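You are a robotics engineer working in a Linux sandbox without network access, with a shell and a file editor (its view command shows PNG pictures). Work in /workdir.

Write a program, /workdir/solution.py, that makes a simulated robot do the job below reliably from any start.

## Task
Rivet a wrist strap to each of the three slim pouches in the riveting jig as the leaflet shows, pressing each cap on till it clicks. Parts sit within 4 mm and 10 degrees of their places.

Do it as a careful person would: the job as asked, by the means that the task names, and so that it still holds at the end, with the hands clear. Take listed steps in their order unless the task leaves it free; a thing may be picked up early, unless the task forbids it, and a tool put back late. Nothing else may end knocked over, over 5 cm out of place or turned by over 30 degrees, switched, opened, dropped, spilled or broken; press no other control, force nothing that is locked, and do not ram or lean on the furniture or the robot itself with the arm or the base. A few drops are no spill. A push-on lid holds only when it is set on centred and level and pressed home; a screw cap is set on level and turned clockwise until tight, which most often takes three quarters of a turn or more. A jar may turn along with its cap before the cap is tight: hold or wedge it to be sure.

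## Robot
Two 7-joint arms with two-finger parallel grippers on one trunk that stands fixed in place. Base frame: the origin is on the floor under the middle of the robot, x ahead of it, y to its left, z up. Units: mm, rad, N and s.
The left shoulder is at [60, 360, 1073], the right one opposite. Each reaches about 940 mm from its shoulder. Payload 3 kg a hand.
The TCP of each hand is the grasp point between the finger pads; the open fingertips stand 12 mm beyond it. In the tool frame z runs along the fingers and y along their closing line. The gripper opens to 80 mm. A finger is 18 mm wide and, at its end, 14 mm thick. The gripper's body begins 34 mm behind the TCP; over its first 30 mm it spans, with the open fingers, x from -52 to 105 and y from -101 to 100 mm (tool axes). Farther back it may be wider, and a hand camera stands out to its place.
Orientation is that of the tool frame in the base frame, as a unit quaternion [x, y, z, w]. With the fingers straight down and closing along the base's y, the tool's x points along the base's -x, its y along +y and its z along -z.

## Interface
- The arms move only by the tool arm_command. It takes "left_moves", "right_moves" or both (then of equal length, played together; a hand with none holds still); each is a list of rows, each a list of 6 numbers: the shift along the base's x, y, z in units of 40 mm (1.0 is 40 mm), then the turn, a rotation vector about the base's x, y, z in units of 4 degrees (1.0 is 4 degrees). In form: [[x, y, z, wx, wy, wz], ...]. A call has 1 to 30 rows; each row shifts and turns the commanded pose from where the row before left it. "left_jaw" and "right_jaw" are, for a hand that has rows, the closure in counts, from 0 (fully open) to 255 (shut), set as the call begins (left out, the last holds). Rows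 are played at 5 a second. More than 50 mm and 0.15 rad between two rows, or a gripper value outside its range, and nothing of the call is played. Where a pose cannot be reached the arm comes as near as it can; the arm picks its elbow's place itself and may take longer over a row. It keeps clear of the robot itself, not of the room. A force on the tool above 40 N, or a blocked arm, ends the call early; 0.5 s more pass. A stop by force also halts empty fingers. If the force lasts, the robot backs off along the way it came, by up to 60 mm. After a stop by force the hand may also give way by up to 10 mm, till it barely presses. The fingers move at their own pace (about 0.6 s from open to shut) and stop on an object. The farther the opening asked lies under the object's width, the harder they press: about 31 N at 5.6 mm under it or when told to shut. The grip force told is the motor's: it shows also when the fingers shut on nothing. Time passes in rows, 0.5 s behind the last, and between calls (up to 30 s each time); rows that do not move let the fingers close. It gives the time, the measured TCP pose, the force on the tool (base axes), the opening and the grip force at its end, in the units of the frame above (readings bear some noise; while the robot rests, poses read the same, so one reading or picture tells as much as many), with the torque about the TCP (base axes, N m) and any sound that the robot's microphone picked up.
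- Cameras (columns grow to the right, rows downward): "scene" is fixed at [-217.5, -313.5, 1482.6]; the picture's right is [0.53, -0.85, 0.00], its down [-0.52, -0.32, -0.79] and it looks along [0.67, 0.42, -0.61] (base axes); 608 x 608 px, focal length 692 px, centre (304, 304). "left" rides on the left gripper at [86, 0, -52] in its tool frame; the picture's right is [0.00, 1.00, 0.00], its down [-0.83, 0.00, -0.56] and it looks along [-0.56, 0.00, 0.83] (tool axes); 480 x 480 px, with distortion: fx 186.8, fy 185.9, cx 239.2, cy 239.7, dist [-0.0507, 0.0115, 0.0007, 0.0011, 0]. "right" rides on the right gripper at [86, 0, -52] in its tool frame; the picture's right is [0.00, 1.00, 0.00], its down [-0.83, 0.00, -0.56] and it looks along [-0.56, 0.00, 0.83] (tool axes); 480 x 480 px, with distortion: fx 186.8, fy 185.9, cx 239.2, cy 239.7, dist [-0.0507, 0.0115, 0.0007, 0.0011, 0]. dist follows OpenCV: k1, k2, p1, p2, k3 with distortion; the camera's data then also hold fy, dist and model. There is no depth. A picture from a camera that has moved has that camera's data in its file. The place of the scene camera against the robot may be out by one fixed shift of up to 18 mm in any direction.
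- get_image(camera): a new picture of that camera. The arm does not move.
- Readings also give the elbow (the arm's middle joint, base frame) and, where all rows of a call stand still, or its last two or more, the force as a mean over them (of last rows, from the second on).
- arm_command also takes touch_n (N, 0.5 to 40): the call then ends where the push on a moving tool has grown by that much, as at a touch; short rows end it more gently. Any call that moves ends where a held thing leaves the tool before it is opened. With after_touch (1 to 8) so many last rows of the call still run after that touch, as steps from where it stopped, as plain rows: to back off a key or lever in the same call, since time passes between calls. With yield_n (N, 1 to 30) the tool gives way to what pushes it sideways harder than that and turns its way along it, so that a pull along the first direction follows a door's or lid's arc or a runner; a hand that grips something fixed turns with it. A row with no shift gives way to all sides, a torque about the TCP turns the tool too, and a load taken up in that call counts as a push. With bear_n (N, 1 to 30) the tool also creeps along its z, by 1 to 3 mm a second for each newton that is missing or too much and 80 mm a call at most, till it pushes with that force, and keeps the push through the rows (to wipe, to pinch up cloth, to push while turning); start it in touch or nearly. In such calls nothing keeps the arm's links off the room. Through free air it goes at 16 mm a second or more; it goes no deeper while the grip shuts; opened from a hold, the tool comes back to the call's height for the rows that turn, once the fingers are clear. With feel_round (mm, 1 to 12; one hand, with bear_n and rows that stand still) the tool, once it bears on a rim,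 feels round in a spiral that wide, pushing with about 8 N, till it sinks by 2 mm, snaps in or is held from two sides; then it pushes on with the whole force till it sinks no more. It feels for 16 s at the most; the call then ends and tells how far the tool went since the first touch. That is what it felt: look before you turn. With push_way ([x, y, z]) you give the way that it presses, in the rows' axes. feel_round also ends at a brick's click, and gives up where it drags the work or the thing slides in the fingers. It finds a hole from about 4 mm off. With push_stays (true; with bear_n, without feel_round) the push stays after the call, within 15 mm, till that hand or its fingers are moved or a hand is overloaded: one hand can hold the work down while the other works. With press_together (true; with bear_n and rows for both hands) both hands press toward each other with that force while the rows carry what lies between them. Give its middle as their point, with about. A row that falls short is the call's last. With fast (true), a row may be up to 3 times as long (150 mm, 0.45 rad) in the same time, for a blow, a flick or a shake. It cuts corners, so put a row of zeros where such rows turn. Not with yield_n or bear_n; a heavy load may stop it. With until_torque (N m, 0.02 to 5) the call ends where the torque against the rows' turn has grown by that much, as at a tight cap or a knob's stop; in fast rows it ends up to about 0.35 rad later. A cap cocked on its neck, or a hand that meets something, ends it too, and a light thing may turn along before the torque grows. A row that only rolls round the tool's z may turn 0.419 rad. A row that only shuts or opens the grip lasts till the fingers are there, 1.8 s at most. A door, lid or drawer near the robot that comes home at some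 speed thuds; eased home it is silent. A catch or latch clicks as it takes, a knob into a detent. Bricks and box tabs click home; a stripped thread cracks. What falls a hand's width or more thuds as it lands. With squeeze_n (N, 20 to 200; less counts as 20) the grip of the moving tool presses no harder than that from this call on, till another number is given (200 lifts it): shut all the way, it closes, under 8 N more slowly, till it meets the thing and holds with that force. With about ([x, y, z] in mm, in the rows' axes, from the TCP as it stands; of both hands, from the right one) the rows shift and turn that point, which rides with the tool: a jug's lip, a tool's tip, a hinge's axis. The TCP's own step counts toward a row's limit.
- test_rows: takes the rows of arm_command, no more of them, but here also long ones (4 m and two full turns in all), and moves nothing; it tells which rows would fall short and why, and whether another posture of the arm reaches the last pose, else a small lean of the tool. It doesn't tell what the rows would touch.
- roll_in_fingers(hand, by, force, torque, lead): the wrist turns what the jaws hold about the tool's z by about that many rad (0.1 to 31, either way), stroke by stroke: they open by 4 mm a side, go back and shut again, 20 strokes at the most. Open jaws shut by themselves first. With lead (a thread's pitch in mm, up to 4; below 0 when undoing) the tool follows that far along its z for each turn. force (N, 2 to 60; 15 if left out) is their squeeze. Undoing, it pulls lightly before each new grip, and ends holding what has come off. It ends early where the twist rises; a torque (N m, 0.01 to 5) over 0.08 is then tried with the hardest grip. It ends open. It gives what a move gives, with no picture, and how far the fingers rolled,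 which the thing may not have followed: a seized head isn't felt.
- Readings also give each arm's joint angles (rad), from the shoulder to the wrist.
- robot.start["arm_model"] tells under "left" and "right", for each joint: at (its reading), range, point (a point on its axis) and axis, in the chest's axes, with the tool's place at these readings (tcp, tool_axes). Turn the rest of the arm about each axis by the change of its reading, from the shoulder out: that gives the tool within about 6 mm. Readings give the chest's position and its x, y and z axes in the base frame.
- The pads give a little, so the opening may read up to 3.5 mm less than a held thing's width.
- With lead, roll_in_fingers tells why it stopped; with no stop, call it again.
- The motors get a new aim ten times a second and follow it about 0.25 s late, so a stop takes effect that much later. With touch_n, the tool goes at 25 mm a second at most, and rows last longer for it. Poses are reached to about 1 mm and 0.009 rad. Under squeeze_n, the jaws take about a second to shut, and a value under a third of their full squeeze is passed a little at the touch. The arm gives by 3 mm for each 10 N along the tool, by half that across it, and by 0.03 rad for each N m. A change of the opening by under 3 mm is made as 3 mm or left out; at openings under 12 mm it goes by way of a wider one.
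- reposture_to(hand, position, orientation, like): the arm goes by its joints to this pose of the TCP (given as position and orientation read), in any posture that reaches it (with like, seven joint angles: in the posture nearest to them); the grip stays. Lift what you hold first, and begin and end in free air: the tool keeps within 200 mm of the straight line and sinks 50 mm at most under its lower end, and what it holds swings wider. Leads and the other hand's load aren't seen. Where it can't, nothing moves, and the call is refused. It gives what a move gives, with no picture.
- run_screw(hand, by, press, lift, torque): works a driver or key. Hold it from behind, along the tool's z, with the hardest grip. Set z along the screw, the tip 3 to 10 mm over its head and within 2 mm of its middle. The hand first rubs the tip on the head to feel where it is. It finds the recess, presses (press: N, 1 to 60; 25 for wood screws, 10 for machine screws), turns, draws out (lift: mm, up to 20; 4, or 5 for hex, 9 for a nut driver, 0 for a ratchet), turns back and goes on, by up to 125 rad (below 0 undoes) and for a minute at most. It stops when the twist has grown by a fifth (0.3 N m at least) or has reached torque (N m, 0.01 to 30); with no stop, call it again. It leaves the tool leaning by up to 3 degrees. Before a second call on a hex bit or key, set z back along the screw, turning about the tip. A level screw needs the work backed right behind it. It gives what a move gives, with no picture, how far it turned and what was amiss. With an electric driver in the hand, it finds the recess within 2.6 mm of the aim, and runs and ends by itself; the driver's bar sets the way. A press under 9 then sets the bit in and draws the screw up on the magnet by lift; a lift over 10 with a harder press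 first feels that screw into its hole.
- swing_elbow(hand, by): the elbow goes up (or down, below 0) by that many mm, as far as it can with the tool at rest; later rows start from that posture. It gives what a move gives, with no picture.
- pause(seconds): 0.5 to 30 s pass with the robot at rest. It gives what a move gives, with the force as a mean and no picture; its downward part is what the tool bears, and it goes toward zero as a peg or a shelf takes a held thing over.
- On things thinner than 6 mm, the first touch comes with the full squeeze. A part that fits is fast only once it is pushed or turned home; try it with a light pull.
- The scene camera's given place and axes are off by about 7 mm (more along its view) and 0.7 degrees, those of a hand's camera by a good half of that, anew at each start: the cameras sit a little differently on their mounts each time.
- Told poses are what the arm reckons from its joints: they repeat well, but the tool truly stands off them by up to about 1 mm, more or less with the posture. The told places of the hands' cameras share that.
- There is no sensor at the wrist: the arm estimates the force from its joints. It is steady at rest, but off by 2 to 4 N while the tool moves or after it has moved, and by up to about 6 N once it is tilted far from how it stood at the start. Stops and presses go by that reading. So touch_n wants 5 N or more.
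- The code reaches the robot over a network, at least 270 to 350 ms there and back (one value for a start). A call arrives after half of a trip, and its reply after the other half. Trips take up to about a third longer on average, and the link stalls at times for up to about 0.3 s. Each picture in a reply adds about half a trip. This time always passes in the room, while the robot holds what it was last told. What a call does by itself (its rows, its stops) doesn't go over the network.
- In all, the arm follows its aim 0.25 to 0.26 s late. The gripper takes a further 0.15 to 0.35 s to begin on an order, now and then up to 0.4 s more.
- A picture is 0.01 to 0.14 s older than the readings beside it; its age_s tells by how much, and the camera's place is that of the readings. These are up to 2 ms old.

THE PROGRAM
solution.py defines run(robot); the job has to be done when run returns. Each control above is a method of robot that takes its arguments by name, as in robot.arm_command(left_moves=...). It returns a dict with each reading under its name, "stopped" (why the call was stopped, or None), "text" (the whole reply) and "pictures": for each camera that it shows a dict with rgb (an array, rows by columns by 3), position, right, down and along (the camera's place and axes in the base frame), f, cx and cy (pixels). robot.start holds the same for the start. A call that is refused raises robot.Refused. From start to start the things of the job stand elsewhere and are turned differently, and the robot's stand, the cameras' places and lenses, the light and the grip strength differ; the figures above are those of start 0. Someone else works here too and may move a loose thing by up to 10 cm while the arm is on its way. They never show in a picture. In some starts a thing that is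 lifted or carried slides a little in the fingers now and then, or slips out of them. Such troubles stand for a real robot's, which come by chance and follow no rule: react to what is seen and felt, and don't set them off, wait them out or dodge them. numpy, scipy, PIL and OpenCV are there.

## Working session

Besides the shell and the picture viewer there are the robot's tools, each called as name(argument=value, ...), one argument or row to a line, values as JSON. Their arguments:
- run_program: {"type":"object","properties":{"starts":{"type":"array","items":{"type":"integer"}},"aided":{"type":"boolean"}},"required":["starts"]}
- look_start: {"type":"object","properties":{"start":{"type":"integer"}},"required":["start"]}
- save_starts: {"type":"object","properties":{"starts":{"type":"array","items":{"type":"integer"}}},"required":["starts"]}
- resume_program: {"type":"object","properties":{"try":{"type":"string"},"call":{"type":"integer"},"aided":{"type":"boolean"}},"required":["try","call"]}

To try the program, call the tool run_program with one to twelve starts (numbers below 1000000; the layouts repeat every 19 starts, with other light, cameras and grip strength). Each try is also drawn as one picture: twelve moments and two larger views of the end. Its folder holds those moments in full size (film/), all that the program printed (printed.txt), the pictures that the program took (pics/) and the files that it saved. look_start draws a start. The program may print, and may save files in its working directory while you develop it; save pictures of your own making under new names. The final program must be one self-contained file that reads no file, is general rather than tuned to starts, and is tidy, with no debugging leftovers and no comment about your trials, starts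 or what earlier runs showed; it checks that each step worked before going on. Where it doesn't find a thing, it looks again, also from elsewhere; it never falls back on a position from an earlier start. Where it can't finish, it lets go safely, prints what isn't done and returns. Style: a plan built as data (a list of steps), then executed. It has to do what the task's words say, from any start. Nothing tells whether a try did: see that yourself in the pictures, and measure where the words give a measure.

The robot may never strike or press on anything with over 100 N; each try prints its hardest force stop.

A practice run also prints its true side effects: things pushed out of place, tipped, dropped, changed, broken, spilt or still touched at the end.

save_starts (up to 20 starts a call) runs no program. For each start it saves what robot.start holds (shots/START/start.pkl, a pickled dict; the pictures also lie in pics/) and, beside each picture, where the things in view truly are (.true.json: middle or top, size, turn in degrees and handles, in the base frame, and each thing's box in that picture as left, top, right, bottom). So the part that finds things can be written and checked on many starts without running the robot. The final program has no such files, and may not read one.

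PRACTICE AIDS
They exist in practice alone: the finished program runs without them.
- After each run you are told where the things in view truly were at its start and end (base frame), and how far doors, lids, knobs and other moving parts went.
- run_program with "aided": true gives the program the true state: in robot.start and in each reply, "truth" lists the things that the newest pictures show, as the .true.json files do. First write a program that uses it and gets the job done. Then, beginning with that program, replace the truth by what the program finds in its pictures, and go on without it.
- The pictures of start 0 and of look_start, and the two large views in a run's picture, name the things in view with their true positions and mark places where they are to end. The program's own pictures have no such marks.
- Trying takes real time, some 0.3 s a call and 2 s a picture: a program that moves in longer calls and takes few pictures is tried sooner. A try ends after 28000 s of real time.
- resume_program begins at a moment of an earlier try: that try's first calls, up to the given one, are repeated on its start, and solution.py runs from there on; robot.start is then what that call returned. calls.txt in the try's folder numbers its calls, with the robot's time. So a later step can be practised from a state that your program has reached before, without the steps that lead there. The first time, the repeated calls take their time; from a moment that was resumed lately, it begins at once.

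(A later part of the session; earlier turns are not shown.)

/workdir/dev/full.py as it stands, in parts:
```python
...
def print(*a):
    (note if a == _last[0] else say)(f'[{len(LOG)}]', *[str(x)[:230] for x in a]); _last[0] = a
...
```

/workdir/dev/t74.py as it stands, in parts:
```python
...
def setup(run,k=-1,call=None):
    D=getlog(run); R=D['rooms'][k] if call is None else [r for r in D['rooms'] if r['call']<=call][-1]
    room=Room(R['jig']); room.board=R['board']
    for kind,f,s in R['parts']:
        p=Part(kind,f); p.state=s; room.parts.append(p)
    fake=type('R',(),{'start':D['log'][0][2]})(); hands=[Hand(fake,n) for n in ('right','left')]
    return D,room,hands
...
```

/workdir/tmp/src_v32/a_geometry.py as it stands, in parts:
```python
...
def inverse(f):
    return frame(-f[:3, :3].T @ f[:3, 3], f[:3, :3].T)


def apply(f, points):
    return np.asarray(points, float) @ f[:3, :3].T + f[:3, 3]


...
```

```bash
cd /workdir && cat src/g_grips.py src/y_plan.py
```

```text
# ---------------------------------------------------------------- grips

Grip = namedtuple('Grip', 'pose opening width grade')
Grip.__doc__ = """A way to take a part, with the jaws' opening before and their width on it. `grade`
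tells how often the part has then to be set down and taken anew before it can go into the jig."""

YAWS = sorted(span(-120, 120, 10), key=abs)
TILTS, FLIPPING_TILT = (-30.0, 48.0), -70.0
FLIPPING_GRIP = (15, 45, 108, 0)
LEVEL = {'post': 5, 'pouch': 5, 'tab': 3.5, 'cap': 12}
STEM_WIDTH, HEAD_WIDTH, CAP_WIDTH, POUCH_WIDTH = 3.4, 11.0, 11.7, 46.5
# Where along a tab it can be held, and its width there.
TAB_HOLDS = ((-1, 20.8), (5, 20.8), (8.5, 20.8), (-8, 20.8), (TAB_RING, 17), (TAB_STUD, 7.5))


def righting_grips(middle, azimuth, width):
    """Across a small round part that leans toward an azimuth, with the hand leaning so that it can stand it up."""
    yield Grip(pose_at(middle, (-5, 0, 8.7), azimuth, 45), 24, width, 1)
    yield Grip(pose_at(middle, (3, 0, 9.3), azimuth + 180, -28), 24, width, 1)


def post_grips(place):
    """By the stem; in a corner, with one finger sweeping it in. A lying post is stood up, or else first moved into the open."""
    lean, azimuth = lean_of(place), heading(place[:3, 2])
    head, stem, tip = apply(place, [(0, 0, 2), (0, 0, POST_HEAD + 1), (0, 0, POST_LENGTH)])
    if lean < 10:
        for yaw in YAWS:
            yield Grip(pose_at(stem, (5, 0, FINGERTIP), yaw), 20, STEM_WIDTH, 0)
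        for along, aside, tilt, yaw in itertools.product((0, -5), (0, 15, -15, 34, -34), (-3, -6, -10, -20), span(-40, 40, 5)):
            yield Grip(pose_at(stem, (along, aside, FINGERTIP + 1), yaw, tilt), min(OPEN, 20 + 2 * abs(aside)), STEM_WIDTH, 1)
    elif lean < 70:
        for side, tilt in itertools.product((1, -1), (0, 10, 20, 30)):
            above_head = apply(place, (0, 0, POST_HEAD + 1 + abs(lean - tilt) / 10))
            yield Grip(pose_at(above_head, (side * (4 - tilt / 5), 0, FINGERTIP), azimuth + 90 - 90 * side, side * tilt), 22, STEM_WIDTH, 1)
    else:
        yield from righting_grips(head, azimuth, HEAD_WIDTH)
        under = np.r_[tip[:2], bottom(placed(place, SOLIDS['post']))]
        for askew, half_turn in itertools.product((0, 10, -10, 20, -20, 30, -30), (0, 180)):
            yield Grip(pose_at(under, (0, 0, FINGERTIP + 1), azimuth + half_turn + askew), 18 + abs(askew) / 10, STEM_WIDTH, 2)


def pouch_grips(place):
    """Across the body; for the jig, from the flap's end, where the camera sees the hole. One that
    lies on its face is taken by the far end, so that the hand can tip it over its flap."""
    for choice in [*itertools.product((15, 19), (0, -20, 20, 40), (55, 75, 95, 35, 115, 25), (0, 180)), FLIPPING_GRIP]:
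        height, tilt, along, half_turn = choice
        middle = apply(place, (along, POUCH_MIDDLE[1], POUCH_HIGH[2] / 2))
        pose = np.r_[middle + (0, 0, height - POUCH_HIGH[2] / 2 + abs(tilt) / 15), yaw_of(place) + half_turn, tilt]
        grade = 1 + (choice != FLIPPING_GRIP) if lean_of(place) > 90 else int(choice != (15, 0, 55, 0) or lean_of(place) > 1)
        yield Grip(pose, 53 + height, POUCH_WIDTH, grade)


def tab_grips(place):
    """Across the head; where there is no room for that, by the ring or the band."""
    lowest = bottom(placed(place, SOLIDS['tab'][:1]))
    for (along, width), spare, half_turn in itertools.product(TAB_HOLDS, (11, 6.5), (0, 180)):
        x, y, z = apply(place, (along, 0, 0))
        pose = pose_at((x, y, max(lowest, z - 2.5)), (0, 0, FINGERTIP + 0.6), yaw_of(place) + half_turn)
        yield Grip(pose, width + spare, width, int((along, half_turn) != (-1, 0) or lean_of(place) > 9))


def cap_grips(place):
    """By its rim. A toppled cap is stood up, in two goes if it lies on its dome, or else first moved into the open."""
    lean, azimuth, middle = lean_of(place), heading(place[:3, 2]), apply(place, (0, 0, 2.4))
    if lean < 50:
        for tilt, rise, yaw in itertools.product((0, -15), (0, 2), YAWS):
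            pose = pose_at(place[:3, 3], (0, 0, FINGERTIP + 0.8 + rise - tilt / 8), yaw, tilt)
            yield Grip(pose, 26 + rise, CAP_WIDTH, int(any((tilt, rise, lean > 1))))
    else:
        for yaw in [azimuth] if lean < 150 else span(0, 345, 15):
            yield from righting_grips(middle, yaw, CAP_WIDTH)
        for yaw in azimuth + span(0, 270, 90):
            yield Grip(pose_at(middle, (0, 0, FINGERTIP - 3.5), yaw), 24, CAP_WIDTH, 2)


Kind = namedtuple('Kind', 'spot mark settle views height backs least shape spread grips centre')
Kind.__doc__ = """How a part is found: `spot` gives places where its `mark` may be, and `settle` its frame from so
many `views`, taken from this `height` and these distances, at `least` with this support. How it is measured from
nearby: its `shape` and the `spread` of the fit. How it is taken: its `grips`, which bring its `centre` midway
between the fingers."""
NEAR_FIRST, FAR_FIRST = (15, 70, 110, 150), (70, 100, 45, 150, 15)
KINDS = {
    'post': Kind(spot_steel, (0, 0, 4), settle_post, 3, 105, NEAR_FIRST, 0.5, post_shape, FLAT, post_grips, (0, 0, 8)),
    'pouch': Kind(spot_pouches, (*POUCH_MIDDLE, 0), settle_pouch, 2, 150, FAR_FIRST, 0.5,
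                  pouch_shape, FLAT_TURNING, pouch_grips, (*POUCH_MIDDLE, 0)),
    'tab': Kind(spot_tabs, (TAB_STUD, 0, 0), settle_tab, 2, 120, NEAR_FIRST, 0.32, lying_tab_shape, FLAT_TURNING, tab_grips, (0, 0, 0)),
    'cap': Kind(spot_caps, (0, 0, 2.4), settle_cap, 3, 105, NEAR_FIRST, 0.55, cap_shape, FLAT, cap_grips, (0, 0, 2.4)),
}


def footprint(part):
    """A level frame under a part's mark, at the height of its underside."""
    return level(*apply(part.frame, KINDS[part.kind].mark)[:2], bottom(part.solid[:2]), yaw_of(part.frame))


def lay(room, part, place):
    """Note where a part was seen. If it lies nearly level, or nearly on the floor, it is taken to do so exactly."""
    middle = apply(place, (*KINDS[part.kind].centre[:2], 0))
    part.frame = level(*place[:2, 3], middle[2], yaw_of(place)) if lean_of(place) < LEVEL[part.kind] else place
    gap = bottom(part.solid[:1]) - room.floor(middle, part)
    if lean_of(part.frame) < 10 and -3.5 < gap < 2.5:
        part.frame = frame((0, 0, -gap)) @ part.frame


def wound(hand, pose):
    """The pose with its yaw counted the way that the wrist can turn."""
    middle = heading(pose[:2] - hand.shoulder[:2]) - 45 * hand.side
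    return np.r_[pose[:3], middle + wrap(pose[3] - middle), pose[4]]


def choose_grip(room, part, hands, able, limit=math.inf, spent=()):
    """The easiest hand and grip for a part, or None. Only the `able` hands reach its place in the
    jig. Setting the part down once counts 10 toward the limit, a tight place up to 25; without a
    limit, the hand may go where it has next to no room."""
    options = []
    for rank, hand in enumerate(hands):
        grips = [grip._replace(pose=wound(hand, grip.pose), grade=max(grip.grade, int(hand not in able)))
                 for grip in KINDS[part.kind].grips(part.frame) if 10 * grip.grade < limit]
        gaps = room.gaps(hand, [grip.pose for grip in grips], 40, only_tall=True) if grips else []
        for grip, gap in zip(grips, gaps):
            effort = (10 * grip.grade + 1.2 * max(0, 20 - gap) + 0.05 * max(0, 80 - reach_margin(hand, grip.pose)) + rank
                      + 0.01 * (abs(grip.pose[3]) + abs(grip.pose[4])) + 0.1 * abs(grip.opening - grips[0].opening)
                      + 8 * sum(hand is used and np.abs(grip.pose - pose).max() < 8 for used, pose in spent))
            if effort < limit and gap > -1.5:
                options.append((effort, hand, grip))
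    for tall, low in ((2.5, 2.5), (-1.5, 0.3))[:1 + (limit == math.inf)]:
        for _, hand, grip in sorted(options, key=lambda option: option[0]):
            if room.allows(hand, grip.pose, grip.opening, (), part, tall, low):
                return hand, grip
    return None


def choose_slide(room, part, hands, able):
    """For a part that has no room round it: a hand, a pose with the shut fingers on its top, and
    a shift that slides it to where it can be taken; else None."""
    start, others = part.frame, room.things(but=part)
    frames, halves = (np.array(column) for column in zip(*placed(level(0, 0, 2) @ start, SOLIDS[part.kind][:2])))
    top = np.r_[apply(start, KINDS[part.kind].centre)[:2], frames[0, 2, 3] + halves[0, 2] - 2]
    for distance, azimuth in itertools.product((15, 30, 50), yaw_of(start) + span(0, 330, 30)):
        shift = np.r_[turn(0, 0, azimuth)[:2, 0] * distance, 0, 0, 0]
        gaps = separation(np.array([frame(share * shift[:3]) @ frames for share in span(0, 1, 0.2)]), halves, others)
        part.frame = frame(shift[:3]) @ start
        better = gaps.min() > min(gaps[0] - 0.5, 0) and choose_grip(room, part, hands, able)
        part.frame = start
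        for hand, yaw, ahead in itertools.product(hands, (0, 90, -90, 180), (0, 4, 8)) if better else ():
            pose = wound(hand, pose_at(top + ahead * unit(shift[:3]), (0, 0, FINGERTIP), yaw_of(start) + yaw))
            if all(room.allows(hand, pose + share * shift, 0, (), part, tall=5, low=1) for share in (0, 0.5, 1)):
                return hand, pose, shift
    return None


def choose_sweep(room, hands, place):
    """For a pouch that stands on its edge: a hand and the poses between which its shut fingers push it over; else None."""
    def space(side):
        pieces = placed(place @ level(-POUCH_MIDDLE[0], 45 * side - POUCH_MIDDLE[1], 12), SOLIDS['pouch'])
        return separation(np.array([[middle for middle, _ in pieces]]), np.array([half for _, half in pieces]), room.things())[0]

    for side, hand, yaw in itertools.product(sorted((1, -1), key=space, reverse=True), hands, (0, 180, 90, -90)):
        ends = [wound(hand, pose_at(apply(place, (0, side * y, 42)), (0, 0, FINGERTIP), yaw_of(place) + yaw)) for y in (-50, 25)]
        if abs(ends[0][3] - ends[1][3]) < 1 and all(room.allows(hand, pose, 0, tall=12) for pose in ends):
            return (hand, *ends)
    return None


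def level_tilt(part, held):
    """The tilt that comes nearest to making a held part upright."""
    lowest = FLIPPING_TILT if part.kind == 'pouch' else TILTS[0]
    return float(np.clip(math.degrees(math.atan2(held[0, 2], -held[2, 2])), lowest, TILTS[1]))


def withdrawn(pose, rise):
    """Where the open fingers go from a part: up, or back if it has to fall over toward the hand."""
    return np.r_[apply(tool_frame(pose), (0, 0, -70)), pose[3:]] if is_flipping(pose) else raised(pose, rise)


def is_free(room, part, place):
    """Whether a part could lie at this place on the table, well apart from the other things."""
    pieces = placed(place, SOLIDS[part.kind])
    points = np.vstack([apply(inverse(room.jig) @ middle, corners(-half, half))[:, :2] for middle, half in pieces])
    low, high = np.transpose(TABLE_TOP)
    frames, halves = (np.array(column) for column in zip(*pieces))
    return (points > low + 25).all() and (points < high - 25).all() and separation(frames[None], halves, room.things(but=part))[0] > 25


def choose_rest(room, hand, hands, able):
    """A pose that sets the held part down where it can be taken in a better grip, and its frame there."""
    part, held, grip, load = hand.part, hand.held, hand.grip, hand.load[:2]
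    tilt = level_tilt(part, held) if grip.grade < 2 else grip.pose[4]
    height = room.table - bottom(placed(tool_frame((0, 0, 0, 0, tilt)), hand_solid(grip.opening) + load))
    twist = yaw_of(tool_frame((0, 0, 0, 0, tilt)) @ held)
    yaws = sorted(span(-180, 165, 15), key=lambda yaw: yaw ** 2 + wrap(yaw + twist) ** 2)
    spots = sorted(apply(room.jig, grid(span(-170, 50, 20), span(-430, 610, 20), [0])), key=lambda spot: apart(spot, hand.pose))
    for choosy, spot, yaw in itertools.product((True, False), spots, yaws):
        pose = wound(hand, np.r_[spot[:2], height, yaw, tilt])
        if any(np.abs(pose - tried).max() < 40 for _, tried in part.spent):
            continue
        rest = tool_frame(pose) @ held
        if grip.grade < 2:
            rest = level(*rest[:2, 3], room.table, yaw_of(rest))
        if reach_margin(hand, pose) > 40 and is_free(room, part, rest) and room.allows(hand, raised(pose, 8), grip.opening, load, part, low=8) \
                and room.allows(hand, withdrawn(pose, 25), grip.opening, (), part, tall=10):
            before, part.frame = part.frame, rest
            better = choose_grip(room, part, hands, able, 10 * max(grip.grade - 1, 0) + 4)
            part.frame = before
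            if better or not choosy:
                return pose, rest
    raise Trouble(f'no free spot for the {part.kind}')


# ---------------------------------------------------------------- the plan

Step = namedtuple('Step', 'key title action arguments needs')
Step.__doc__ = """`key` names the step's result; `needs` is the key of an earlier step."""
STATIONS = {2: 'left', 1: 'middle', 0: 'right'}
TRIES = 6


def fit_step(name, station, title, needs):
    return Step((name, station), title.format(STATIONS[station]), Job.fit_part, (name, station), needs)


PLAN = [
    Step('jig', 'find the jig', Job.find_jig, (), None),
    Step('left camera', 'calibrate the left camera', Job.calibrate_camera, ('left',), 'jig'),
    Step('pouches', 'find the pouches', Job.find_pouches, (), 'left camera'),
    Step('right camera', 'calibrate the right camera', Job.calibrate_camera, ('right',), 'pouches'),
    Step('small parts', 'find the posts, tabs and caps', Job.find_small_parts, (), 'right camera'),
    *[fit_step('post', n, 'set a post into the {} anvil', 'small parts') for n in STATIONS],
    *[fit_step('pouch', n, 'lay a pouch over the {} post', ('post', n)) for n in STATIONS],
    *[fit_step('tab', n, 'lay a strap tab over the {} post', ('pouch', n)) for n in STATIONS],
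    *[step for n in STATIONS for step in (
        fit_step('cap', n, 'set a cap on the {} post', ('tab', n)),
        Step(('rivet', n), f'press the {STATIONS[n]} cap till it clicks', Job.press_cap, (n,), ('cap', n)))],
    Step('clear', 'clear the hands', Job.clear_hands, (), None),
]


def next_step(job, failures):
    """The first step that can be done now. One that has failed three times waits for the others."""
    ready = [step for step in PLAN if step.key not in job.done and failures[step.key] < TRIES and step.needs in (None, *job.done)]
    return min(ready, key=lambda step: failures[step.key] // 3, default=None)


def attempt(job, robot, step):
    """Do a step; tells whether it worked."""
    job.done.pop('clear', None)
    try:
        job.recover()
        job.done[step.key] = step.action(job, *step.arguments)
    except (Trouble, robot.Refused, ValueError, cv2.error) as trouble:
        print(f'{step.title}: {trouble}')
    return step.key in job.done


def run(robot):
    job, failures = Job(robot), Counter()
    while step := next_step(job, failures):
        failures[step.key] += not attempt(job, robot, step)
    for hand in job.hands:
        hand.let_go()
    undone = [step.title for step in PLAN if step.key not in job.done]
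    print('Not done: ' + '; '.join(undone) if undone else 'All three straps are riveted.')
```

```bash
cd /workdir && sed -n 1,260p src/h_job.py
```

```text
# ---------------------------------------------------------------- the work

PARKED = (330.0, 560.0, 1000.0)
OVERVIEWS = ((380, 165), (380, 400), (380, -80))
CALIBRATION_VIEWS = (((-85, 0, 200), 0, 0), ((-60, 30, 120), -30, 15), ((-110, -30, 110), 30, 0))
LEFT_VIEWS = ((-110, 260, 280), (-110, 460, 280))
RIGHT_VIEWS = ((-190, -60, 170), (-180, -240, 170), (-180, -410, 170), (0, -410, 170), (0, -260, 170))
BOARD_VIEWS = ((-140, 70, 200), (-140, -70, 200), (-20, 0, 200))
LIKELY = 0.4
SWEEPS = 3
FIRM = 6.5
PROBES = np.array([turn(0, 0, 137.5 * k) @ (0.5 * math.sqrt(k), 0, 0) for k in range(10)])
GLINT_SHIFT = np.array([0.4, 0.2])

Fitting = namedtuple('Fitting', 'seat lookout swoop shape spread doubt least edge snug stride rounds rise seen play')
Fitting.__doc__ = """How a part goes into the jig, where its `seat` is this high over the table. It is held at
`lookout` from there, which it comes down to from `swoop` higher, and measured by its `shape`, with this `spread`,
this `doubt` of its height and at `least` this support. Off centre it lands on an `edge` this high over the seat;
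within `snug` it is in. `stride` scales the probes, of which there are so many `rounds`. The open fingers
`rise`; then it must be `seen` with this support within `play` of its place."""
FITTINGS = {
    'post': Fitting(CUP_FLOOR, (0, 0, 23), 0, lambda eye, opening: head_shape(eye), FLAT, 1.0, 0.3,
                    2.5, 1.5, 1.6, 3, 25, 0.35, 1.5),
    'pouch': Fitting(PLATE[2], (17, 0, 29), 0, gripped_flap_shape, (2, 1, 0.7, FIXED, 1, 1.5), 0.01, 0.55,
                     12.5, 3.0, 1.0, 1, 30, 0.35, 2.5),
    'tab': Fitting(PLATE[2] + FLAP_TOP, (0, -20, 22), 18, lambda eye, opening: tab_shape(eye), (1, 1, FIXED, FIXED, 4, 2), 0.4, 0.35,
                   8.7, 2.5, 1.0, 3, 25, 0.2, 2.5),
    'cap': Fitting(CAP_RESTING, (4, 0, 18), 0, lambda eye, opening: gripped_cap_shape(eye), FLAT, 0.5, 0.5,
                   2.8, 1.2, 1.0, 3, 16, 0.6, 2.0),
}


def around(name):
    """Places of the camera, from a spot on the table, for seeing a part that lies near it."""
    return np.array([(x, y, 260 if name == 'pouch' else 170) for x, y in ((-110, 60), (-110, -60), (-10, -60), (-10, 60))], float)


def parked(hand):
    return np.array([PARKED[0], PARKED[1] * hand.side, PARKED[2], 0, 0])


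class Job:
    """The steps of the plan and what they share. `done` holds the results of the steps so far."""

    def __init__(self, robot):
        self.left, self.right = self.hands = Hand(robot, 'left'), Hand(robot, 'right')
        self.active, self.room = None, None
        self.done, self.clicks_before = {}, {}
        self.lost, self.unsure, self.sweeps = [], [], Counter()

    @property
    def clicks(self):
        return self.left.clicks + self.right.clicks

    # ------------------------------------------------------------ moving

    def park(self, hand):
        goal = parked(hand)
        if self.room:
            self.follow(hand, self.room.route(hand, goal, hand.opening, hand.load, hand.part))
        else:
            x, y, z, yaw, tilt = hand.pose
            hand.go((min(x, 380), y, max(z, PARKED[2]), yaw, tilt), goal)
        self.active = None

    def follow(self, hand, way, opening=None):
        """Go along a way; slowly, and minding any touch, where it runs close to the leaflet or the wall."""
        for goal in way:
            poses = np.linspace(hand.pose, goal, 2 + int(apart(hand.pose, goal) / 20))
            gaps = self.room.gaps(hand, poses, hand.opening, hand.load, only_tall=True)
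            for tight, run in itertools.groupby(zip(np.minimum(gaps[:-1], gaps[1:]) < 16, poses[1:]), lambda piece: piece[0]):
                options = {'step': 5, 'touch_n': 10} if tight else {'step': 20 if hand.part else 45}
                hand.go(list(run)[-1][1], opening=opening, **options)

    def travel(self, hand, goal, opening=None):
        """Go to a pose, with the other hand out of the way. An arm that has wound itself up is unwound."""
        if self.active not in (None, hand):
            self.park(self.active)
        for last in (False, True):
            if hand.twisted:
                self.park(hand)
                hand.untwist()
            self.active = hand
            try:
                return self.follow(hand, self.room.route(hand, goal, max(hand.opening, opening or 0), hand.load, hand.part), opening)
            except Trouble:
                if last or hand.dropped or not hand.twisted:
                    raise

    def hands_for(self, place):
        """Both hands, the handier one first."""
        return sorted(self.hands, key=lambda hand: apart(hand.shoulder, place) - 120 * (hand is self.active))

    def anvil(self, station):
        return self.room.jig @ level(ANVIL_X, ANVIL_YS[station], ANVIL_TOP)

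    def able(self, station):
        """The hands that can work at a station."""
        return [hand for hand in self.hands if reach_margin(hand, np.r_[apply(self.anvil(station), (70, 0, 0)), 0, 0]) > 25]

    # ------------------------------------------------------------ looking

    def find_jig(self):
        for hand in self.hands:
            self.park(hand)
        for x, y in OVERVIEWS:
            self.left.go((x, y, PARKED[2], 0, 0))
            view = self.left.look()
            view.mount = NOMINAL_MOUNT @ nudge(locate_fingers(view).x)
            for found in spot_jig(view):
                self.room, self.active = Room(found.frame), self.left
                return
        raise Trouble('the jig is not in sight')

    def calibrate_camera(self, name):
        """The left hand also fixes the jig's place; the right one is then made to agree with it."""
        hand, views = getattr(self, name), []
        for (x, y, z), yaw, tilt in CALIBRATION_VIEWS:
            place = apply(self.room.jig, (x, y * hand.side - 70 * (hand is self.right), z))
            self.travel(hand, camera_pose(place, yaw * hand.side, tilt), OPEN)
            views.append(hand.look())
        found = calibrate(hand, views, self.room.jig)
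        note('calibrated', name, found.frame[:3, 3], found.support)
        if found.support < 0.45:
            raise Trouble(f'the {name} camera does not make out the jig')
        if hand is self.left:
            self.room.jig = found.frame
        else:
            shift = self.room.jig[:3, 3] - found.frame[:3, 3]
            hand.offset, hand.bias = hand.offset + shift, hand.bias + shift

    def glance(self, hand, pose, opening):
        """A list with the picture from a pose; it is empty if the hand does not get there."""
        try:
            self.travel(hand, pose, opening)
        except Trouble as trouble:
            note('glance', trouble)
            return []
        return [hand.look()]

    def look_over(self, places):
        """Pictures from above these places, or from as near to them as a hand gets."""
        views = []
        for place in places:
            for back, hand in itertools.product((0, 40, 80, 120, 160), self.hands_for(place)):
                pose = camera_pose(place - (back, 0, 0), 0)
                if self.room.allows(hand, pose, OPEN, tall=25):
                    views += self.glance(hand, pose, OPEN)
                    break
        return views

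    def look_closely(self, place, height, backs, count):
        """Up to so many pictures of a place, each from another side."""
        for hand in self.hands_for(place):
            poses, rays = [], []
            for back, yaw in itertools.product(backs, (0, 45, -45, 90, -90, 20, -20)):
                ray = turn(0, 0, yaw) @ (-back, 0, height)
                pose = camera_pose(place + ray, yaw)
                if len(poses) < count and all(unit(ray) @ other < 0.9 for other in rays) \
                        and not behind_leaflet(place + ray, place, self.room.jig) and self.room.allows(hand, pose, 30, low=8):
                    poses.append(pose)
                    rays.append(unit(ray))
            if poses:
                break
        return [view for pose in poses for view in self.glance(hand, pose, 30)]

    def examine(self, name, guess, views=(), least=None):
        """The frame of a part whose mark is near a guess, or None if there is none. Where the given
        pictures leave a doubt, closer ones are taken."""
        kind = KINDS[name]
        views = best_views(views, guess[:3, 3], 3)
        if len(views) > 1 and name == 'post':
            found = kind.settle(views, guess)
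            if found.support > 0.6 and lean_of(found.frame) < 1:
                return found.frame
        views = self.look_closely(guess[:3, 3], kind.height, kind.backs, kind.views)
        found = kind.settle(views, guess) if views else Found(guess, 0)
        note('examined', name, guess[:3, 3], '->', found.frame[:3, 3], round(yaw_of(found.frame)), round(lean_of(found.frame)), found.support)
        return found.frame if found.support >= (least or kind.least) else None

    def missing(self, name):
        return max(0, len(ANVIL_YS) - sum(part.kind == name and not part.doubted for part in self.room.parts))

    def gather(self, name, views):
        """Examine what looks like a part of this kind in the pictures, till none is missing."""
        def is_new(mark):
            return all(apart(mark, footprint(part)[:3, 3]) > 8 for part in self.room.parts if part.kind == name)

        for guess, _ in KINDS[name].spot(views, self.room)[:self.missing(name) + 6]:
            place = self.examine(name, guess, views) if self.missing(name) and is_new(guess[:3, 3]) else None
            if place is not None and is_new(apply(place, KINDS[name].mark)):
                self.room.parts.append(Part(name, place))
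                lay(self.room, self.room.parts[-1], place)

    def find_pouches(self):
        self.gather('pouch', self.look_over(apply(self.room.jig, LEFT_VIEWS)))

    def find_small_parts(self):
        room = self.room
        views = self.look_over(apply(room.jig, RIGHT_VIEWS))
        room.board = locate_board(views, room.jig)
        if room.board is None:
            raise Trouble('the board is not in sight')
        for y in BOARD_ROWS:
            room.parts += [Part('tab', room.board @ level(TAB_X, y, TAB_Z)), Part('cap', room.board @ level(CAP_X, y, CAP_Z))]
        self.gather('post', views)

    def follow_board(self):
        """Find the board anew. If it has moved, so has all that lies on it; tells whether it has."""
        room = self.room
        board = locate_board(self.look_over(room.board[:3, 3] + np.array(BOARD_VIEWS)), room.jig)
        note('board', board is not None and (board - room.board)[:3, 3])
        if board is None or apart(board[:3, 3], room.board[:3, 3]) < 3 and abs(yaw_of(board) - yaw_of(room.board)) < 2:
            return False
        for part in filter(room.on_board, room.parts):
            part.frame = board @ inverse(room.board) @ part.frame
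        room.board = board
        return True

    def scan(self, name, places):
        """Look for a missing part from these places. A pouch may first have to be pushed over."""
        views = self.look_over(places)
        self.gather(name, views)
        for place, _ in spot_standing(views, self.room)[:1] if name == 'pouch' and self.missing(name) else ():
            choice = choose_sweep(self.room, self.hands_for(place[:3, 3]), place)
            note('sweep', place[:3, 3], yaw_of(place), choice and choice[1:])
            if choice:
                hand, start, end = choice
                self.travel(hand, raised(start, 30), 0)
                hand.move(start, end, raised(end, 30), step=5, touch_n=8)
                self.gather(name, self.look_over(place[:3, 3] + around(name)))

    def search(self, name, last=None):
        """Look for a part that is missing: round where it last was, then all over the table."""
        if self.missing(name) and last is not None:
            self.scan(name, np.r_[last[:2], self.room.table] + around(name))
        if self.missing(name) and self.sweeps[name] < SWEEPS:
            self.sweeps[name] += 1
            self.scan(name, apply(self.room.jig, [(x, y, around(name)[0, 2]) for y in span(560, -400, -160) for x in (-180, 0)]))

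    def lose(self, part):
        self.room.parts.remove(part)
        self.lost.append(part)

    def find_again(self, part, least=None):
        """Take a closer look at where a part should be. Tells whether it is there."""
        place = self.examine(part.kind, footprint(part), least=least)
        if place is None:
            self.lose(part)
        else:
            lay(self.room, part, place)
        return place is not None

    # ------------------------------------------------------------ handling

    def pick(self, part, hand, grip):
        """Look at the part once more from above the grip, then take it and lift it."""
        room, kind, before = self.room, KINDS[part.kind], part.frame
```

```bash
cd /workdir && sed -n 261,510p src/h_job.py
```

```text
        hover = room.way_out(hand, grip.pose, grip.opening, (), part)[-1]
        self.travel(hand, hover, grip.opening)
        upright = lean_of(part.frame) < 10
        found = locate([hand.look()], kind.shape, part.frame, kind.spread if upright else (0.7, 0.7, 0.7, FIXED, FIXED, FIXED), 4 * upright)
        if found.support >= LIKELY:
            part.frame = found.frame
        elif room.on_board(part) and self.follow_board():
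            raise Trouble('the board has been moved')
        elif self.find_again(part) and apart(part.position, before[:3, 3]) < 3 and part.frame[:3, 2] @ before[:3, 2] > 0.97:
            part.frame = frame(part.position, before[:3, :3]) if part.kind in ('post', 'cap') else part.frame
            self.travel(hand, hover, grip.opening)
        else:
            raise Trouble(f'a {part.kind} was no longer where it had been')
        change = part.frame @ inverse(before)
        pose = np.r_[apply(change, grip.pose[:3])[:2], grip.pose[2], grip.pose[3] + yaw_of(change), grip.pose[4]]
        way = room.way_out(hand, pose, grip.opening, (), part)
        part.spent.append((hand, pose))
        part.doubted = len(part.spent) > 1
        if not way:
            raise Trouble(f'no room round the {part.kind}')
        hand.move(*way[::-1], step=5, touch_n=8)
        if hand.short_of(pose) > 2.5:
            raise Trouble(f'the fingers met something beside the {part.kind}')
        if not pose[4] and pose[2] - FINGERTIP < room.floor(pose[:3], part) + 1.5:
            hand.move(raised(pose, -3), step=1, touch_n=5)
        hand.set_jaws(0 if part.kind == 'post' else grip.width - FIRM, 4)
        if abs(hand.opening - grip.width) > 2 + 0.03 * grip.width and not (grip.grade and max(2, grip.width - 4.5) < hand.opening < grip.width + 10):
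            hand.set_jaws(grip.opening)
            self.follow(hand, way[1:])
            self.find_again(part)
            raise Trouble(f'the fingers did not get the {part.kind}')
        hand.take(part, grip, kind.centre)
        part.spent, part.doubted = [], False
        self.follow(hand, (room.way_out(hand, hand.pose, hand.opening, hand.load, part) or way)[1:])

    def release(self, hand, place, rise=25):
        """Open the fingers and draw them up from the part, which should now lie at this place."""
        part = hand.give_up()
        part.frame = place
        hand.set_jaws(hand.grip.opening + 2)
        hand.go(withdrawn(hand.pose, rise), step=8)
        return part

    def set_down(self, hand, able):
        """Put what the hand holds on a free spot and see how it came to lie. What falls over is looked for anew."""
        pose, rest = choose_rest(self.room, hand, self.hands_for(hand.pose), able)
        hand.part.spent.append((hand, pose))
        self.travel(hand, raised(pose, 25))
        hand.move(raised(pose, -6), step=1.5, touch_n=6)
        part = self.release(hand, rest)
        if is_flipping(pose):
            self.lose(part)
        else:
            self.find_again(part)

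    def slide(self, part, hand, pose, shift):
        """Press on a part with the shut fingers and draw it along."""
        part.spent.append((hand, pose))
        self.travel(hand, raised(pose, 10), 0)
        hand.set_jaws(0)
        hand.move(raised(pose, -8), step=1.5, touch_n=5)
        hand.move(hand.pose + shift, step=3, bear_n=7)
        hand.go(raised(hand.pose, 20), step=8)
        part.frame = frame(shift[:3]) @ part.frame
        self.find_again(part)

    def loose(self, name, station, doubted=False):
        """The loose parts of a kind, the nearest to a station first; if some lie on the jig, only these."""
        parts = [part for part in self.room.parts if (part.kind, part.state, part.doubted) == (name, 'loose', doubted)]
        in_the_way = [part for part in parts if (np.abs(apply(inverse(self.room.jig), part.position)[:2]) < PLATE[:2]).all()]
        return sorted(in_the_way or parts, key=lambda part: apart(part.position, self.anvil(station)[:3, 3]))

    def choose(self, parts, station):
        """The part that is easiest to get for a station, with its hand and grip; else None."""
        for limit, part in itertools.product((5, 15, math.inf), parts):
            choice = choose_grip(self.room, part, self.hands_for(part.position), self.able(station), limit, part.spent)
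            if choice:
                return (part, *choice)
        return None

    def make_room(self, part, station):
        """Slide a part that cannot be taken where it lies, or else doubt it. The board would slide along with it."""
        slides = part.kind != 'post' and len(part.spent) < 3 and not self.room.on_board(part)
        choice = slides and choose_slide(self.room, part, self.hands_for(part.position), self.able(station))
        note('slide', part.kind, part.position, choice and choice[1:])
        if choice:
            self.slide(part, *choice)
        else:
            part.doubted = True

    def fetch(self, name, station):
        """Get a part of this kind into a hand, gripped as the jig needs it."""
        for _ in range(8):
            self.recover()
            if not self.loose(name, station):
                self.search(name)
            parts = self.loose(name, station)
            choice = self.choose(parts or self.loose(name, station, True), station)
            if choice:
                part, hand, grip = choice
                note('grip', name, part.position, hand.name, grip)
                self.pick(part, hand, grip)
                if grip.grade == 0:
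                    return hand
                self.set_down(hand, self.able(station))
            elif parts:
                self.make_room(parts[0], station)
            else:
                break
        raise Trouble(f'no {name} can be got at')

    def undo(self, name, station):
        """Note that a part has to be fitted anew."""
        part = self.done.pop((name, station))
        part.state = 'loose'
        self.unsure.append(part)

    def recover(self):
        """Clear up after trouble: put down what is still in the fingers and look for what is gone."""
        for hand in self.hands:
            if hand.dropped:
                self.lose(hand.give_up())
            elif hand.part:
                self.set_down(hand, self.hands)
        while self.unsure:
            self.find_again(self.unsure.pop())
        while self.lost:
            part = self.lost.pop()
            self.search(part.kind, footprint(part)[:3, 3])

    # ------------------------------------------------------------ assembling

    def over(self, hand, place):
        """The pose that brings the held part's origin to a place, square to the jig."""
        twist = wrap(yaw_of(hand.tool @ hand.held) - hand.pose[3]) if hand.part.kind in ('pouch', 'tab') else 0
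        return pose_at(place, hand.held[:3, 3], yaw_of(self.room.jig) - twist)

    def remeasure(self, hand, view, fitting, height_known):
        """Find in a picture how the part sits in the fingers. The picture gives only the line on
        which it lies; unless its height is known, take the point nearest to where it was thought to be."""
        guess = view.tool @ hand.held
        found = locate([view], lambda eye: fitting.shape(eye, view.opening), guess, fitting.spread, 3)
        if found.support < fitting.least:
            raise Trouble(f'the {hand.part.kind} does not sit in the fingers as it should')
        ray = found.frame[:3, 3] - view.camera[:3, 3]
        weighted = ray / np.square((0.5, 0.5, 0.01 if height_known else fitting.doubt))
        found.frame[:3, 3] -= ray * (weighted @ (found.frame - guess)[:3, 3]) / (weighted @ ray)
        hand.held = inverse(view.tool) @ found.frame

    def height_over(self, hand, place):
        """How far the held part, where the fingers have it, is above this height."""
        height = hand.pose[2] - inverse(hand.held)[2, 3] - place[2]
        note('height', hand.part.kind, round(height, 1), 'off', apply(hand.tool, hand.held[:3, 3])[:2] - place[:2], hand.name)
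        return height

    def thread(self, hand, seat, fitting):
        """Lower the held part to its seat; where it lands on an edge, try again close by. Tells whether
        it came down. If not, the touches have shown how high it sits in the fingers."""
        edge, heights = fitting.edge, []
        hand.go(self.over(hand, seat + (0, 0, edge + 8)), step=8)
        for probe in PROBES * fitting.stride:
            hand.go(self.over(hand, seat + probe + (0, 0, max([edge, *heights]) + 3)), step=2)
            hand.move(self.over(hand, seat + probe - (0, 0, 3)), step=1.2, touch_n=5)
            height = self.height_over(hand, seat)
            if fitting.snug <= height < edge - 4:
                hand.move(raised(hand.pose, -edge / 2), step=1, touch_n=7)
                height = self.height_over(hand, seat)
            if height < fitting.snug:
                return True
            heights.append(height)
            hand.go(raised(hand.pose, max(edge, *heights) + 3 - height), step=5)
        hand.go(raised(hand.pose, 8), step=5)
        hand.held[2, 3] += (np.median(heights) - edge) * (fitting.rounds > 1)
        return False

    def leave(self, hand, place, fitting):
        """Let go of the held part and make sure that it lies in its place."""
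        def in_place(found):
            return apart(found[:3, 3], place[:3, 3]) < fitting.play and lean_of(found) < 8 and (
                part.kind in ('post', 'cap') or abs(yaw_of(inverse(place) @ found)) < 6)

        part = self.release(hand, place, fitting.rise)
        found = locate([hand.look()], KINDS[part.kind].shape, place, KINDS[part.kind].spread)
        if not (found.support >= fitting.seen and in_place(found.frame) or self.find_again(part, fitting.seen) and in_place(part.frame)):
            raise Trouble(f'the {part.kind} does not lie in its place')
        part.state = 'fitted'
        return part

    def sight(self, view, name, station):
        """Where in a picture a station takes this part: the anvil's cup, or else the post."""
        anvil = self.anvil(station)
        if name == 'post':
            return locate([view], anvil_shape, anvil, FLAT, 3).frame[:2, 3]
        post = self.done['post', station].frame
        if name != 'pouch':
            low = PLATE[2] + FLAP_TOP + TAB_THICK * (name == 'cap') - CUP_FLOOR
            found = locate([view], lambda eye: stem_shape(eye, low), post, (0.6, 0.6, FIXED, FIXED, FIXED, FIXED), 0, (2.5, 1.5, 1.5))
        elif cup_is_empty(view, anvil):
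            self.undo('post', station)
            raise Trouble('the post is no longer in its anvil')
        else:
            found = locate([view], post_shape, post, FLAT)
        return found.frame[:2, 3] + GLINT_SHIFT

    def fit_part(self, name, station):
        """Fetch a part, measure it in the fingers and against the station, lower it there and leave it."""
        hand, fitting = self.fetch(name, station), FITTINGS[name]
        seat = np.r_[self.anvil(station)[:2, 3], self.room.table + fitting.seat]
        self.clicks_before[station] = self.clicks
        for count in range(fitting.rounds):
            self.travel(hand, self.over(hand, seat + fitting.lookout + (0, 0, fitting.swoop)))
            if fitting.swoop:
                hand.go(self.over(hand, seat + fitting.lookout), step=10)
            view = hand.look()
            seat[:2] = self.sight(view, name, station)
            self.remeasure(hand, view, fitting, count > 0)
            if self.thread(hand, seat, fitting):
                return self.leave(hand, level(*seat, yaw_of(self.room.jig)), fitting)
        raise Trouble(f'the {name} does not go into its place')

    def press_cap(self, station):
        cap = self.done['cap', station]
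        hand = [hand for hand in self.hands_for(cap.position) if hand in self.able(station)][0]
        top = pose_at(cap.position + (0, 0, CAP_PROFILE[-1][1]), (0, 0, FINGERTIP), yaw_of(self.room.jig))
        self.travel(hand, raised(top, 7), 0)
        hand.set_jaws(0)
        hand.move(raised(top, -4), step=1, touch_n=5)
        note('press touch', hand.pose[2] - self.room.table)
        pushed = 0.0
        while self.clicks == self.clicks_before[station] and pushed < 24 and hand.reading('force')[2] < 32:
            hand.send([(0, 0, -1.5 / 40, 0, 0, 0), STILL])
            pushed += 1.5
        note('pressed', self.clicks - self.clicks_before[station], pushed, hand.reading('force'))
        hand.send([(0, 0, (pushed + 16) / 160, 0, 0, 0)] * 4)
        if self.clicks == self.clicks_before[station]:
            self.undo('cap', station)
            raise Trouble('the cap did not click')

    def clear_hands(self):
        if self.active:
            self.park(self.active)
```

```bash
cd /workdir && cat dev/rec.py dev/full.py dev/ov.py dev/dl.py dev/t74.py dev/cl.py dev/nt.sh dev/ed.py; ls tries 2>/dev/null | tail -30; ls
```

```text
# ======== development only
import pickle, time, traceback
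np.set_printoptions(precision=2, suppress=True, linewidth=220)
LOG, FITS, ROOMS = [], [], []
import builtins
NOTES = open('notes.txt', 'w')
def say(*a): builtins.print(*a); builtins.print(*a, file=NOTES, flush=True)
def note(*a): builtins.print(*a, file=NOTES, flush=True)
class Abort(Exception): pass
LIMIT = 950
class Recorder:
    def __init__(self, robot):
        self._r = robot; self.start = robot.start; self.Refused = robot.Refused
        self.truth = robot.start.get('truth'); LOG.append(('start', {}, dict(robot.start))); self.verbose = True
    def __getattr__(self, name):
        def call(**kw):
            if len(LOG) > LIMIT: raise Abort('too many calls')
            rep = getattr(self._r, name)(**kw)
            LOG.append((name, kw, dict(rep)))
            if rep.get('truth'): self.truth = rep['truth']
            if name == 'get_image':
                for p in rep['pictures'].values(): p['index'] = len(LOG) - 1
            elif name != 'test_rows' and (self.verbose or rep.get('stopped')):
                h = kw.get('hand') or ('right' if 'right_moves' in kw else 'left')
                extra = {k: v for k, v in rep.items() if not k.startswith(('left', 'right', 'chest')) and k not in ('time_s', 'text', 'pictures', 'stopped', 'truth')}
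                opts = {k: v for k, v in kw.items() if 'moves' not in k}
                note(f'  #{len(LOG)-1} t={rep["time_s"]} {h[0]}', rep[h + '_position'], 'F', rep[h + '_force'], 'w', rep[h + '_gripper_width'], opts or '', (rep['stopped'] or '')[:150], {k[:25]: str(v)[:200] for k, v in extra.items() if not k.startswith('stop')} or '')
            return rep
        return call
    def things(self, word):
        return [t for t in self.truth if word in t['name'] and 'size' in t]
_View_init = View.__init__
def _init(self, picture, mount, opening):
    _View_init(self, picture, mount, opening); self.index = picture.get('index', 0)
View.__init__ = _init
_locate = locate
def locate(views, shape, guess, spread, *a, **k):
    f = _locate(views, shape, guess, spread, *a, **k)
    FITS.append(dict(views=[(v.index, v.mount, v.opening) for v in views], shape=shape.__name__, outline=shape(apply(inverse(f.frame), views[0].camera[:3, 3])), tools=[v.tool for v in views], guess=guess, spread=spread, a=a, k=k, frame=f.frame, support=f.support))
    note(f'  fit{len(FITS)-1} {shape.__name__} pics {[v.index for v in views]} at', f.frame[:3, 3], f'yaw {yaw_of(f.frame):.1f} lean {lean_of(f.frame):.1f} moved', f.frame[:3, 3] - guess[:3, 3], f'support {f.support:.2f}')
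    return f
def dev_run(robot, body):
    rec = Recorder(robot)
    try:
        body(rec)
    except Exception:
        say(traceback.format_exc())
    finally:
        pickle.dump(dict(log=LOG, fits=FITS, rooms=ROOMS), open('log.pkl', 'wb'))
JOB = []
def snapshot(job): return dict(call=len(LOG), jig=job.room.jig, board=job.room.board, parts=[(p.kind, p.frame, p.state) for p in job.room.parts], hands=[(h.pose, h.mount, h.offset, h.bias) for h in job.hands])
_run = run
_attempt = attempt
def attempt(job, robot, step):
    note('==', step.title, f'(call {len(LOG)})')
    JOB[:] = [job]
    if job.room: ROOMS.append(snapshot(job))
    return _attempt(job, robot, step)
_last = [None]
def print(*a):
    (note if a == _last[0] else say)(f'[{len(LOG)}]', *[str(x)[:230] for x in a]); _last[0] = a
def body(r):
    t0 = time.time()
    try:
        _run(r)
    finally:
        say('calls', len(LOG), 'pictures', sum(e[0] == 'get_image' for e in LOG), 'sim', LOG[-1][2].get('time_s'), 'real', round(time.time() - t0))
def run(robot): dev_run(robot, body)
from lib import *
import sys,glob
def getlog(run):
    return pickle.load(open(sorted(glob.glob(f'/workdir/runs/{run}*/log.pkl'))[0],'rb'))
def getview(D,i,mount,opening,tool=None):
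    P=D['log'][i][2]['pictures']; v=View(list(P.values())[0],mount,opening); v.index=i
    if tool is not None: v.tool=tool
    return v
def fitpics(D,ks,size=310,gain=1.5,first=False):
    ims=[];lab=[]
    for k in ks:
        f=D['fits'][k]
        for n,(i,m,o) in enumerate(f['views'][:1 if first else 9]):
            v=getview(D,i,m,o,f['tools'][n]); placed=inverse(v.camera)@f['frame']
            out=globals()[f['shape']](inverse(placed)[:3,3]) if n else f['outline']
            ims.append(overlay(v,[(out,placed)],None,size,gain)); lab.append(f"{k} {f['shape']} pic{i} {f['support']:.2f}")
    return ims,lab
if __name__=='__main__':
    D=getlog(sys.argv[1]); ks=[int(a) for a in sys.argv[2:]] or range(len(D['fits']))
    ims,lab=fitpics(D,ks); sheet(ims,5,'a.png',lab)
from ov import *
import os
def load(name):
    D=pickle.load(open(f'/workdir/tmp/drops/{name}.pkl','rb'))
    views=[]
    for p,m,o,t in D['pics']:
        v=View(p,m,o); v.tool=t; views.append(v)
    R=D['room']; room=Room(R['jig']); room.board=R['board']
    for k,f,s in R['parts']:
        p=Part(k,f); p.state=s; room.parts.append(p)
    D['views']=views; D['roomo']=room
    return D
def names(kind): return sorted(os.path.basename(f)[:-4] for f in glob.glob(f'/workdir/tmp/drops/{kind}_*.pkl'))
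from ov import *
import time
def setup(run,k=-1,call=None):
    D=getlog(run); R=D['rooms'][k] if call is None else [r for r in D['rooms'] if r['call']<=call][-1]
    room=Room(R['jig']); room.board=R['board']
    for kind,f,s in R['parts']:
        p=Part(kind,f); p.state=s; room.parts.append(p)
    fake=type('R',(),{'start':D['log'][0][2]})(); hands=[Hand(fake,n) for n in ('right','left')]
    return D,room,hands
if __name__=='__main__':
    D,room,hands=setup('029_start101',call=108)
    p=[p for p in room.parts if p.kind=='post' and p.state=='loose'][0]
    print(p.position,yaw_of(room.jig),apply(inverse(room.jig),p.position),apply(inverse(room.jig),room.board[:3,3]))
    h=hands[0]
    grips=[g._replace(pose=wound(h,g.pose)) for g in post_grips(p.frame)]
    gaps=room.gaps(h,[g.pose for g in grips],40,only_tall=True)
    for k in np.argsort(-gaps)[:14]:
        g=grips[k]; t,l=room.gaps(h,[g.pose,raised(g.pose,3)],g.opening,(),p)
        print(apply(inverse(tool_frame(g.pose)),p.position).round(),g.pose[3:],g.opening,gaps[k].round(1),t,l,round(reach_margin(h,g.pose)),room.way_out(h,g.pose,g.opening,(),p) is not None)
from ov import *
import view as V
def caps(names=None):
    C=pickle.load(open('/workdir/tmp/caps32.pkl','rb'))
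    for o in ([next(o for o in C if o['name']==n) for n in names] if names else C):
        o=dict(o,views=[])
        for p,m,op,t in o['pics']:
            v=View(p,m,op); v.tool=t; o['views'].append(v)
        R=o['room']; room=Room(R['jig']); room.board=R['board']
        for k,f,s in R['parts']:
            p=Part(k,f); p.state=s; room.parts.append(p)
        o['roomo']=room
        yield o
#!/bin/bash
# nt.sh RUN from to : notes between two calls
awk -v a=$2 -v b=$3 '/^  #[0-9]+ /{n=substr($1,2)+0} n>=a && n<=b' /workdir/runs/$1*/notes.txt | sed -e 's/Grip(pose=array//; s/  */ /g' | cut -c1-${4:-200}
def sub(path, a, b):
    path='/workdir/src/'+path
    s=open(path).read(); assert s.count(a)==1, (path,a,s.count(a)); open(path,'w').write(s.replace(a,b))
def between(path, a, b, new):
    path='/workdir/src/'+path
    s=open(path).read(); i=s.index(a); j=s.index(b,i+1) if b else len(s); open(path,'w').write(s[:i]+new+s[j:])
__pycache__
dev
pics
runs
shots
solution.py
src
start0
tmp
```

```bash
cd /workdir && ls runs | tail -26 | tr '\n' ' '; echo; grep -n "examined post\|^\[" runs/032_start86/notes.txt | head -20 | cut -c1-170; ls tmp/drops | wc -l; cat dev/lib.py | head -50
```

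```text
029_start110 029_start111 030_start1 030_start2 030_start3 030_start4 030_start5 030_start6 031_start10 031_start11 031_start6 031_start7 031_start8 031_start9 032_start101 032_start104 032_start108 032_start76 032_start81 032_start83 032_start85 032_start86 032_start88 032_start89 032_start91 032_start92 
79:examined post [ 416.47 -228.21  740.63] -> [ 416.7  -228.04  740.63] 0 0 0.6747542603097635
98:examined post [545.99 420.29 740.63] -> [539.75 421.01 745.3 ] -60 44 0.317327287316223
116:examined post [394.66 -16.79 740.63] -> [394.72 -15.05 740.63] 0 0 0.11557925985598187
133:examined post [ 716.23 -165.57  740.63] -> [ 716.32 -161.75  744.1 ] 20 41 0.5032979945404135
205:examined post [ 719.64 -161.91  740.39] -> [ 720.89 -160.74  740.39] 0 0 0.7847135812267837
206:[120] set a post into the right anvil: the fingers did not get the post
223:examined post [ 721.19 -161.82  740.63] -> [ 717.41 -157.8   740.63] 0 0 0.0189558792791174
224:[128] set a post into the right anvil: the fingers did not get the post
241:[139] set a post into the right anvil: the fingers met something beside the post
292:[180] lay a strap tab over the left post: the board has been moved
325:[194] lay a strap tab over the left post: a tab was no longer where it had been
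380:[225] lay a strap tab over the middle post: a tab was no longer where it had been
391:[233] INJECTED tab [531.0, 48.0, 816.0] [([516.0, 18.0, 753.0], 175.0, 1)]
393:[234] lay a strap tab over the middle post: the tab slipped out of the fingers
455:[256] INJECTED tab [519.0, 145.0, 817.0] [([500.0, 138.0, 753.0], 178.0, 1)]
457:[257] lay a strap tab over the middle post: the tab slipped out of the fingers
553:[297] INJECTED cap [496.0, 196.0, 903.0] [([410.0, 243.0, 746.0], -167.0, 102)]
555:[298] set a cap on the left post: the cap slipped out of the fingers
726:examined post [ 642.38 -192.98  749.63] -> [ 644.91 -197.76  749.63] 0 0 0.057671219406691565
727:[445] set a post into the right anvil: a post was no longer where it had been
57
import glob as _g
for _f in sorted(_g.glob('/workdir/src/[a-y]_*.py')):
    exec(compile(open(_f).read(), _f, 'exec'))
import pickle
from view import *
np.set_printoptions(precision=2,suppress=True,linewidth=200)
def overlay(view, items, box=None, s=5, gain=1.5, pad=12):
    marks=[]
    for k,(outline,placed) in enumerate(items):
        uv,n=trace(view,outline,placed)
        ok=view.shows(uv)
        marks+= [(u,v,[(255,0,0),(0,255,0),(255,255,0),(0,255,255)][k%4] if o else (255,0,255)) for (u,v),o in zip(uv,ok)]
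    if box is None:
        a=np.array([m[:2] for m in marks]); c=(a.min(0)+a.max(0))/2; r=int((a.max(0)-a.min(0)).max()/2+pad)
        box=(int(c[0]-r),int(c[1]-r),int(c[0]+r),int(c[1]+r))
        if s>50: s=s/(2*r)
    import view as V
    return V.grid(view.rgb,box,s,gain,0,marks)
grid=lambda *r: np.array(list(itertools.product(*r)),float)
def ray(v,u,w):
    K=np.array([[v.focal[0],0,v.centre[0]],[0,v.focal[1],v.centre[1]],[0,0,1.]])
    n=cv2.undistortPointsIter(np.array([[[u,w]]],float),K,np.array(v.dist),None,None,(3,30,1e-9))[0,0]
    return v.camera[:3,3],unit(v.camera[:3,:3]@np.r_[n,1])
def onplane(v,u,w,axis,val):
    o,d=ray(v,u,w); return o+d*(val-o[axis])/d[axis]
def cross2(a,b):
    (o,d),(p,e)=a,b; t=np.linalg.solve(np.c_[d[:2],-e[:2]],(p-o)[:2]); return (o+d*t[0])[:2]
```

```bash
cd /workdir && grep -n "examined post\|^\[" runs/029_start105/notes.txt | head -8 | cut -c1-170; sed -n 120,133p runs/032_start86/notes.txt | cut -c1-150; cd dev; cat > t90.py <<'E'
from t74 import *
D,room,hands=setup('032_start86',call=70)
print([ (t['name'],t.get('middle'),t.get('top')) for t in D['log'][0][2]['truth'] if 'post' in t['name']])
f=[f for f in D['fits'] if f['shape']=='post_shape' and abs(f['frame'][0,3]-716)<15][0]
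print([v[0] for v in f['views']], apply(inverse(room.board),(716.23,-165.57,740)), room.board[:3,3], room.jig[:3,3])
E
python t90.py
```

```text
77:examined post [545.63 420.09 740.45] -> [538.85 416.91 744.91] -20 45 0.28027107598793705
94:examined post [ 715.46 -165.25  740.45] -> [ 720.48 -160.19  740.45] 0 0 0.6726951350326851
175:examined post [453.04 624.28 740.45] -> [452.12 624.11 740.45] 0 0 0.1402114012520342
193:examined post [394.76 -16.11 740.45] -> [395.95 -17.28 740.45] 0 0 0.16229115143332484
210:examined post [667.83  19.34 750.45] -> [670.21  16.41 756.91] 0 109 0.48445687124411074
493:[358] All three straps are riveted.
  fit70 post_shape pics [46, 44, 39] at [ 721.18 -168.    743.84] yaw 160.0 lean 37.9 moved [-0.47 -0.56 -0.64] support 0.52
  fit71 post_shape pics [46, 44, 39] at [ 716.35 -165.08  748.26] yaw 150.0 lean 109.0 moved [-0.61  0.6   0.85] support 0.47
  fit72 post_shape pics [46, 44, 39] at [ 716.08 -165.12  748.3 ] yaw 165.0 lean 108.4 moved [-0.5   0.47  0.9 ] support 0.49
  fit73 post_shape pics [46, 44, 39] at [ 716.67 -165.06  747.98] yaw 135.0 lean 108.7 moved [-0.88 -0.17  0.58] support 0.47
  #66 t=131.8 l [330.0, 559.3, 998.6] F [-0.4, -1.0, -0.7] w 29.8   
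  #67 t=135.3 r [694.0, -173.8, 791.1] F [-0.4, -0.5, 1.6] w 30.0 {'right_jaw': 159}  
  fit74 post_shape pics [68] at [ 722.26 -160.19  740.63] yaw -0.0 lean 0.0 moved [2.03 1.38 0.  ] support 0.61
  fit75 post_shape pics [68] at [ 716.32 -161.75  744.1 ] yaw 20.1 lean 41.3 moved [ 0.5   0.7  -0.39] support 0.58
  fit76 post_shape pics [68] at [ 717.5  -164.87  744.36] yaw 40.0 lean 46.7 moved [ 1.24 -0.65 -0.13] support 0.45
  fit77 post_shape pics [68] at [ 716.92 -161.22  743.85] yaw 0.1 lean 38.4 moved [ 1.26  0.35 -0.63] support 0.63
  fit78 post_shape pics [68] at [ 718.04 -160.73  747.22] yaw 180.0 lean 108.7 moved [ 1.59  0.83 -0.19] support 0.48
  fit79 post_shape pics [68] at [ 718.7  -161.83  747.13] yaw -165.0 lean 108.6 moved [ 2.12  0.72 -0.27] support 0.50
  fit80 post_shape pics [68] at [ 717.23 -160.06  747.36] yaw 165.0 lean 109.0 moved [ 0.65  0.53 -0.04] support 0.34
examined post [ 716.23 -165.57  740.63] -> [ 716.32 -161.75  744.1 ] 20 41 0.5032979945404135
[('rivet post', None, None), ('rivet post', None, None), ('rivet post', None, None)]
[46, 44, 39] [95.49 35.82 -0.63] [ 615.28 -180.1   740.63] [565.47 164.86 740.63]
```

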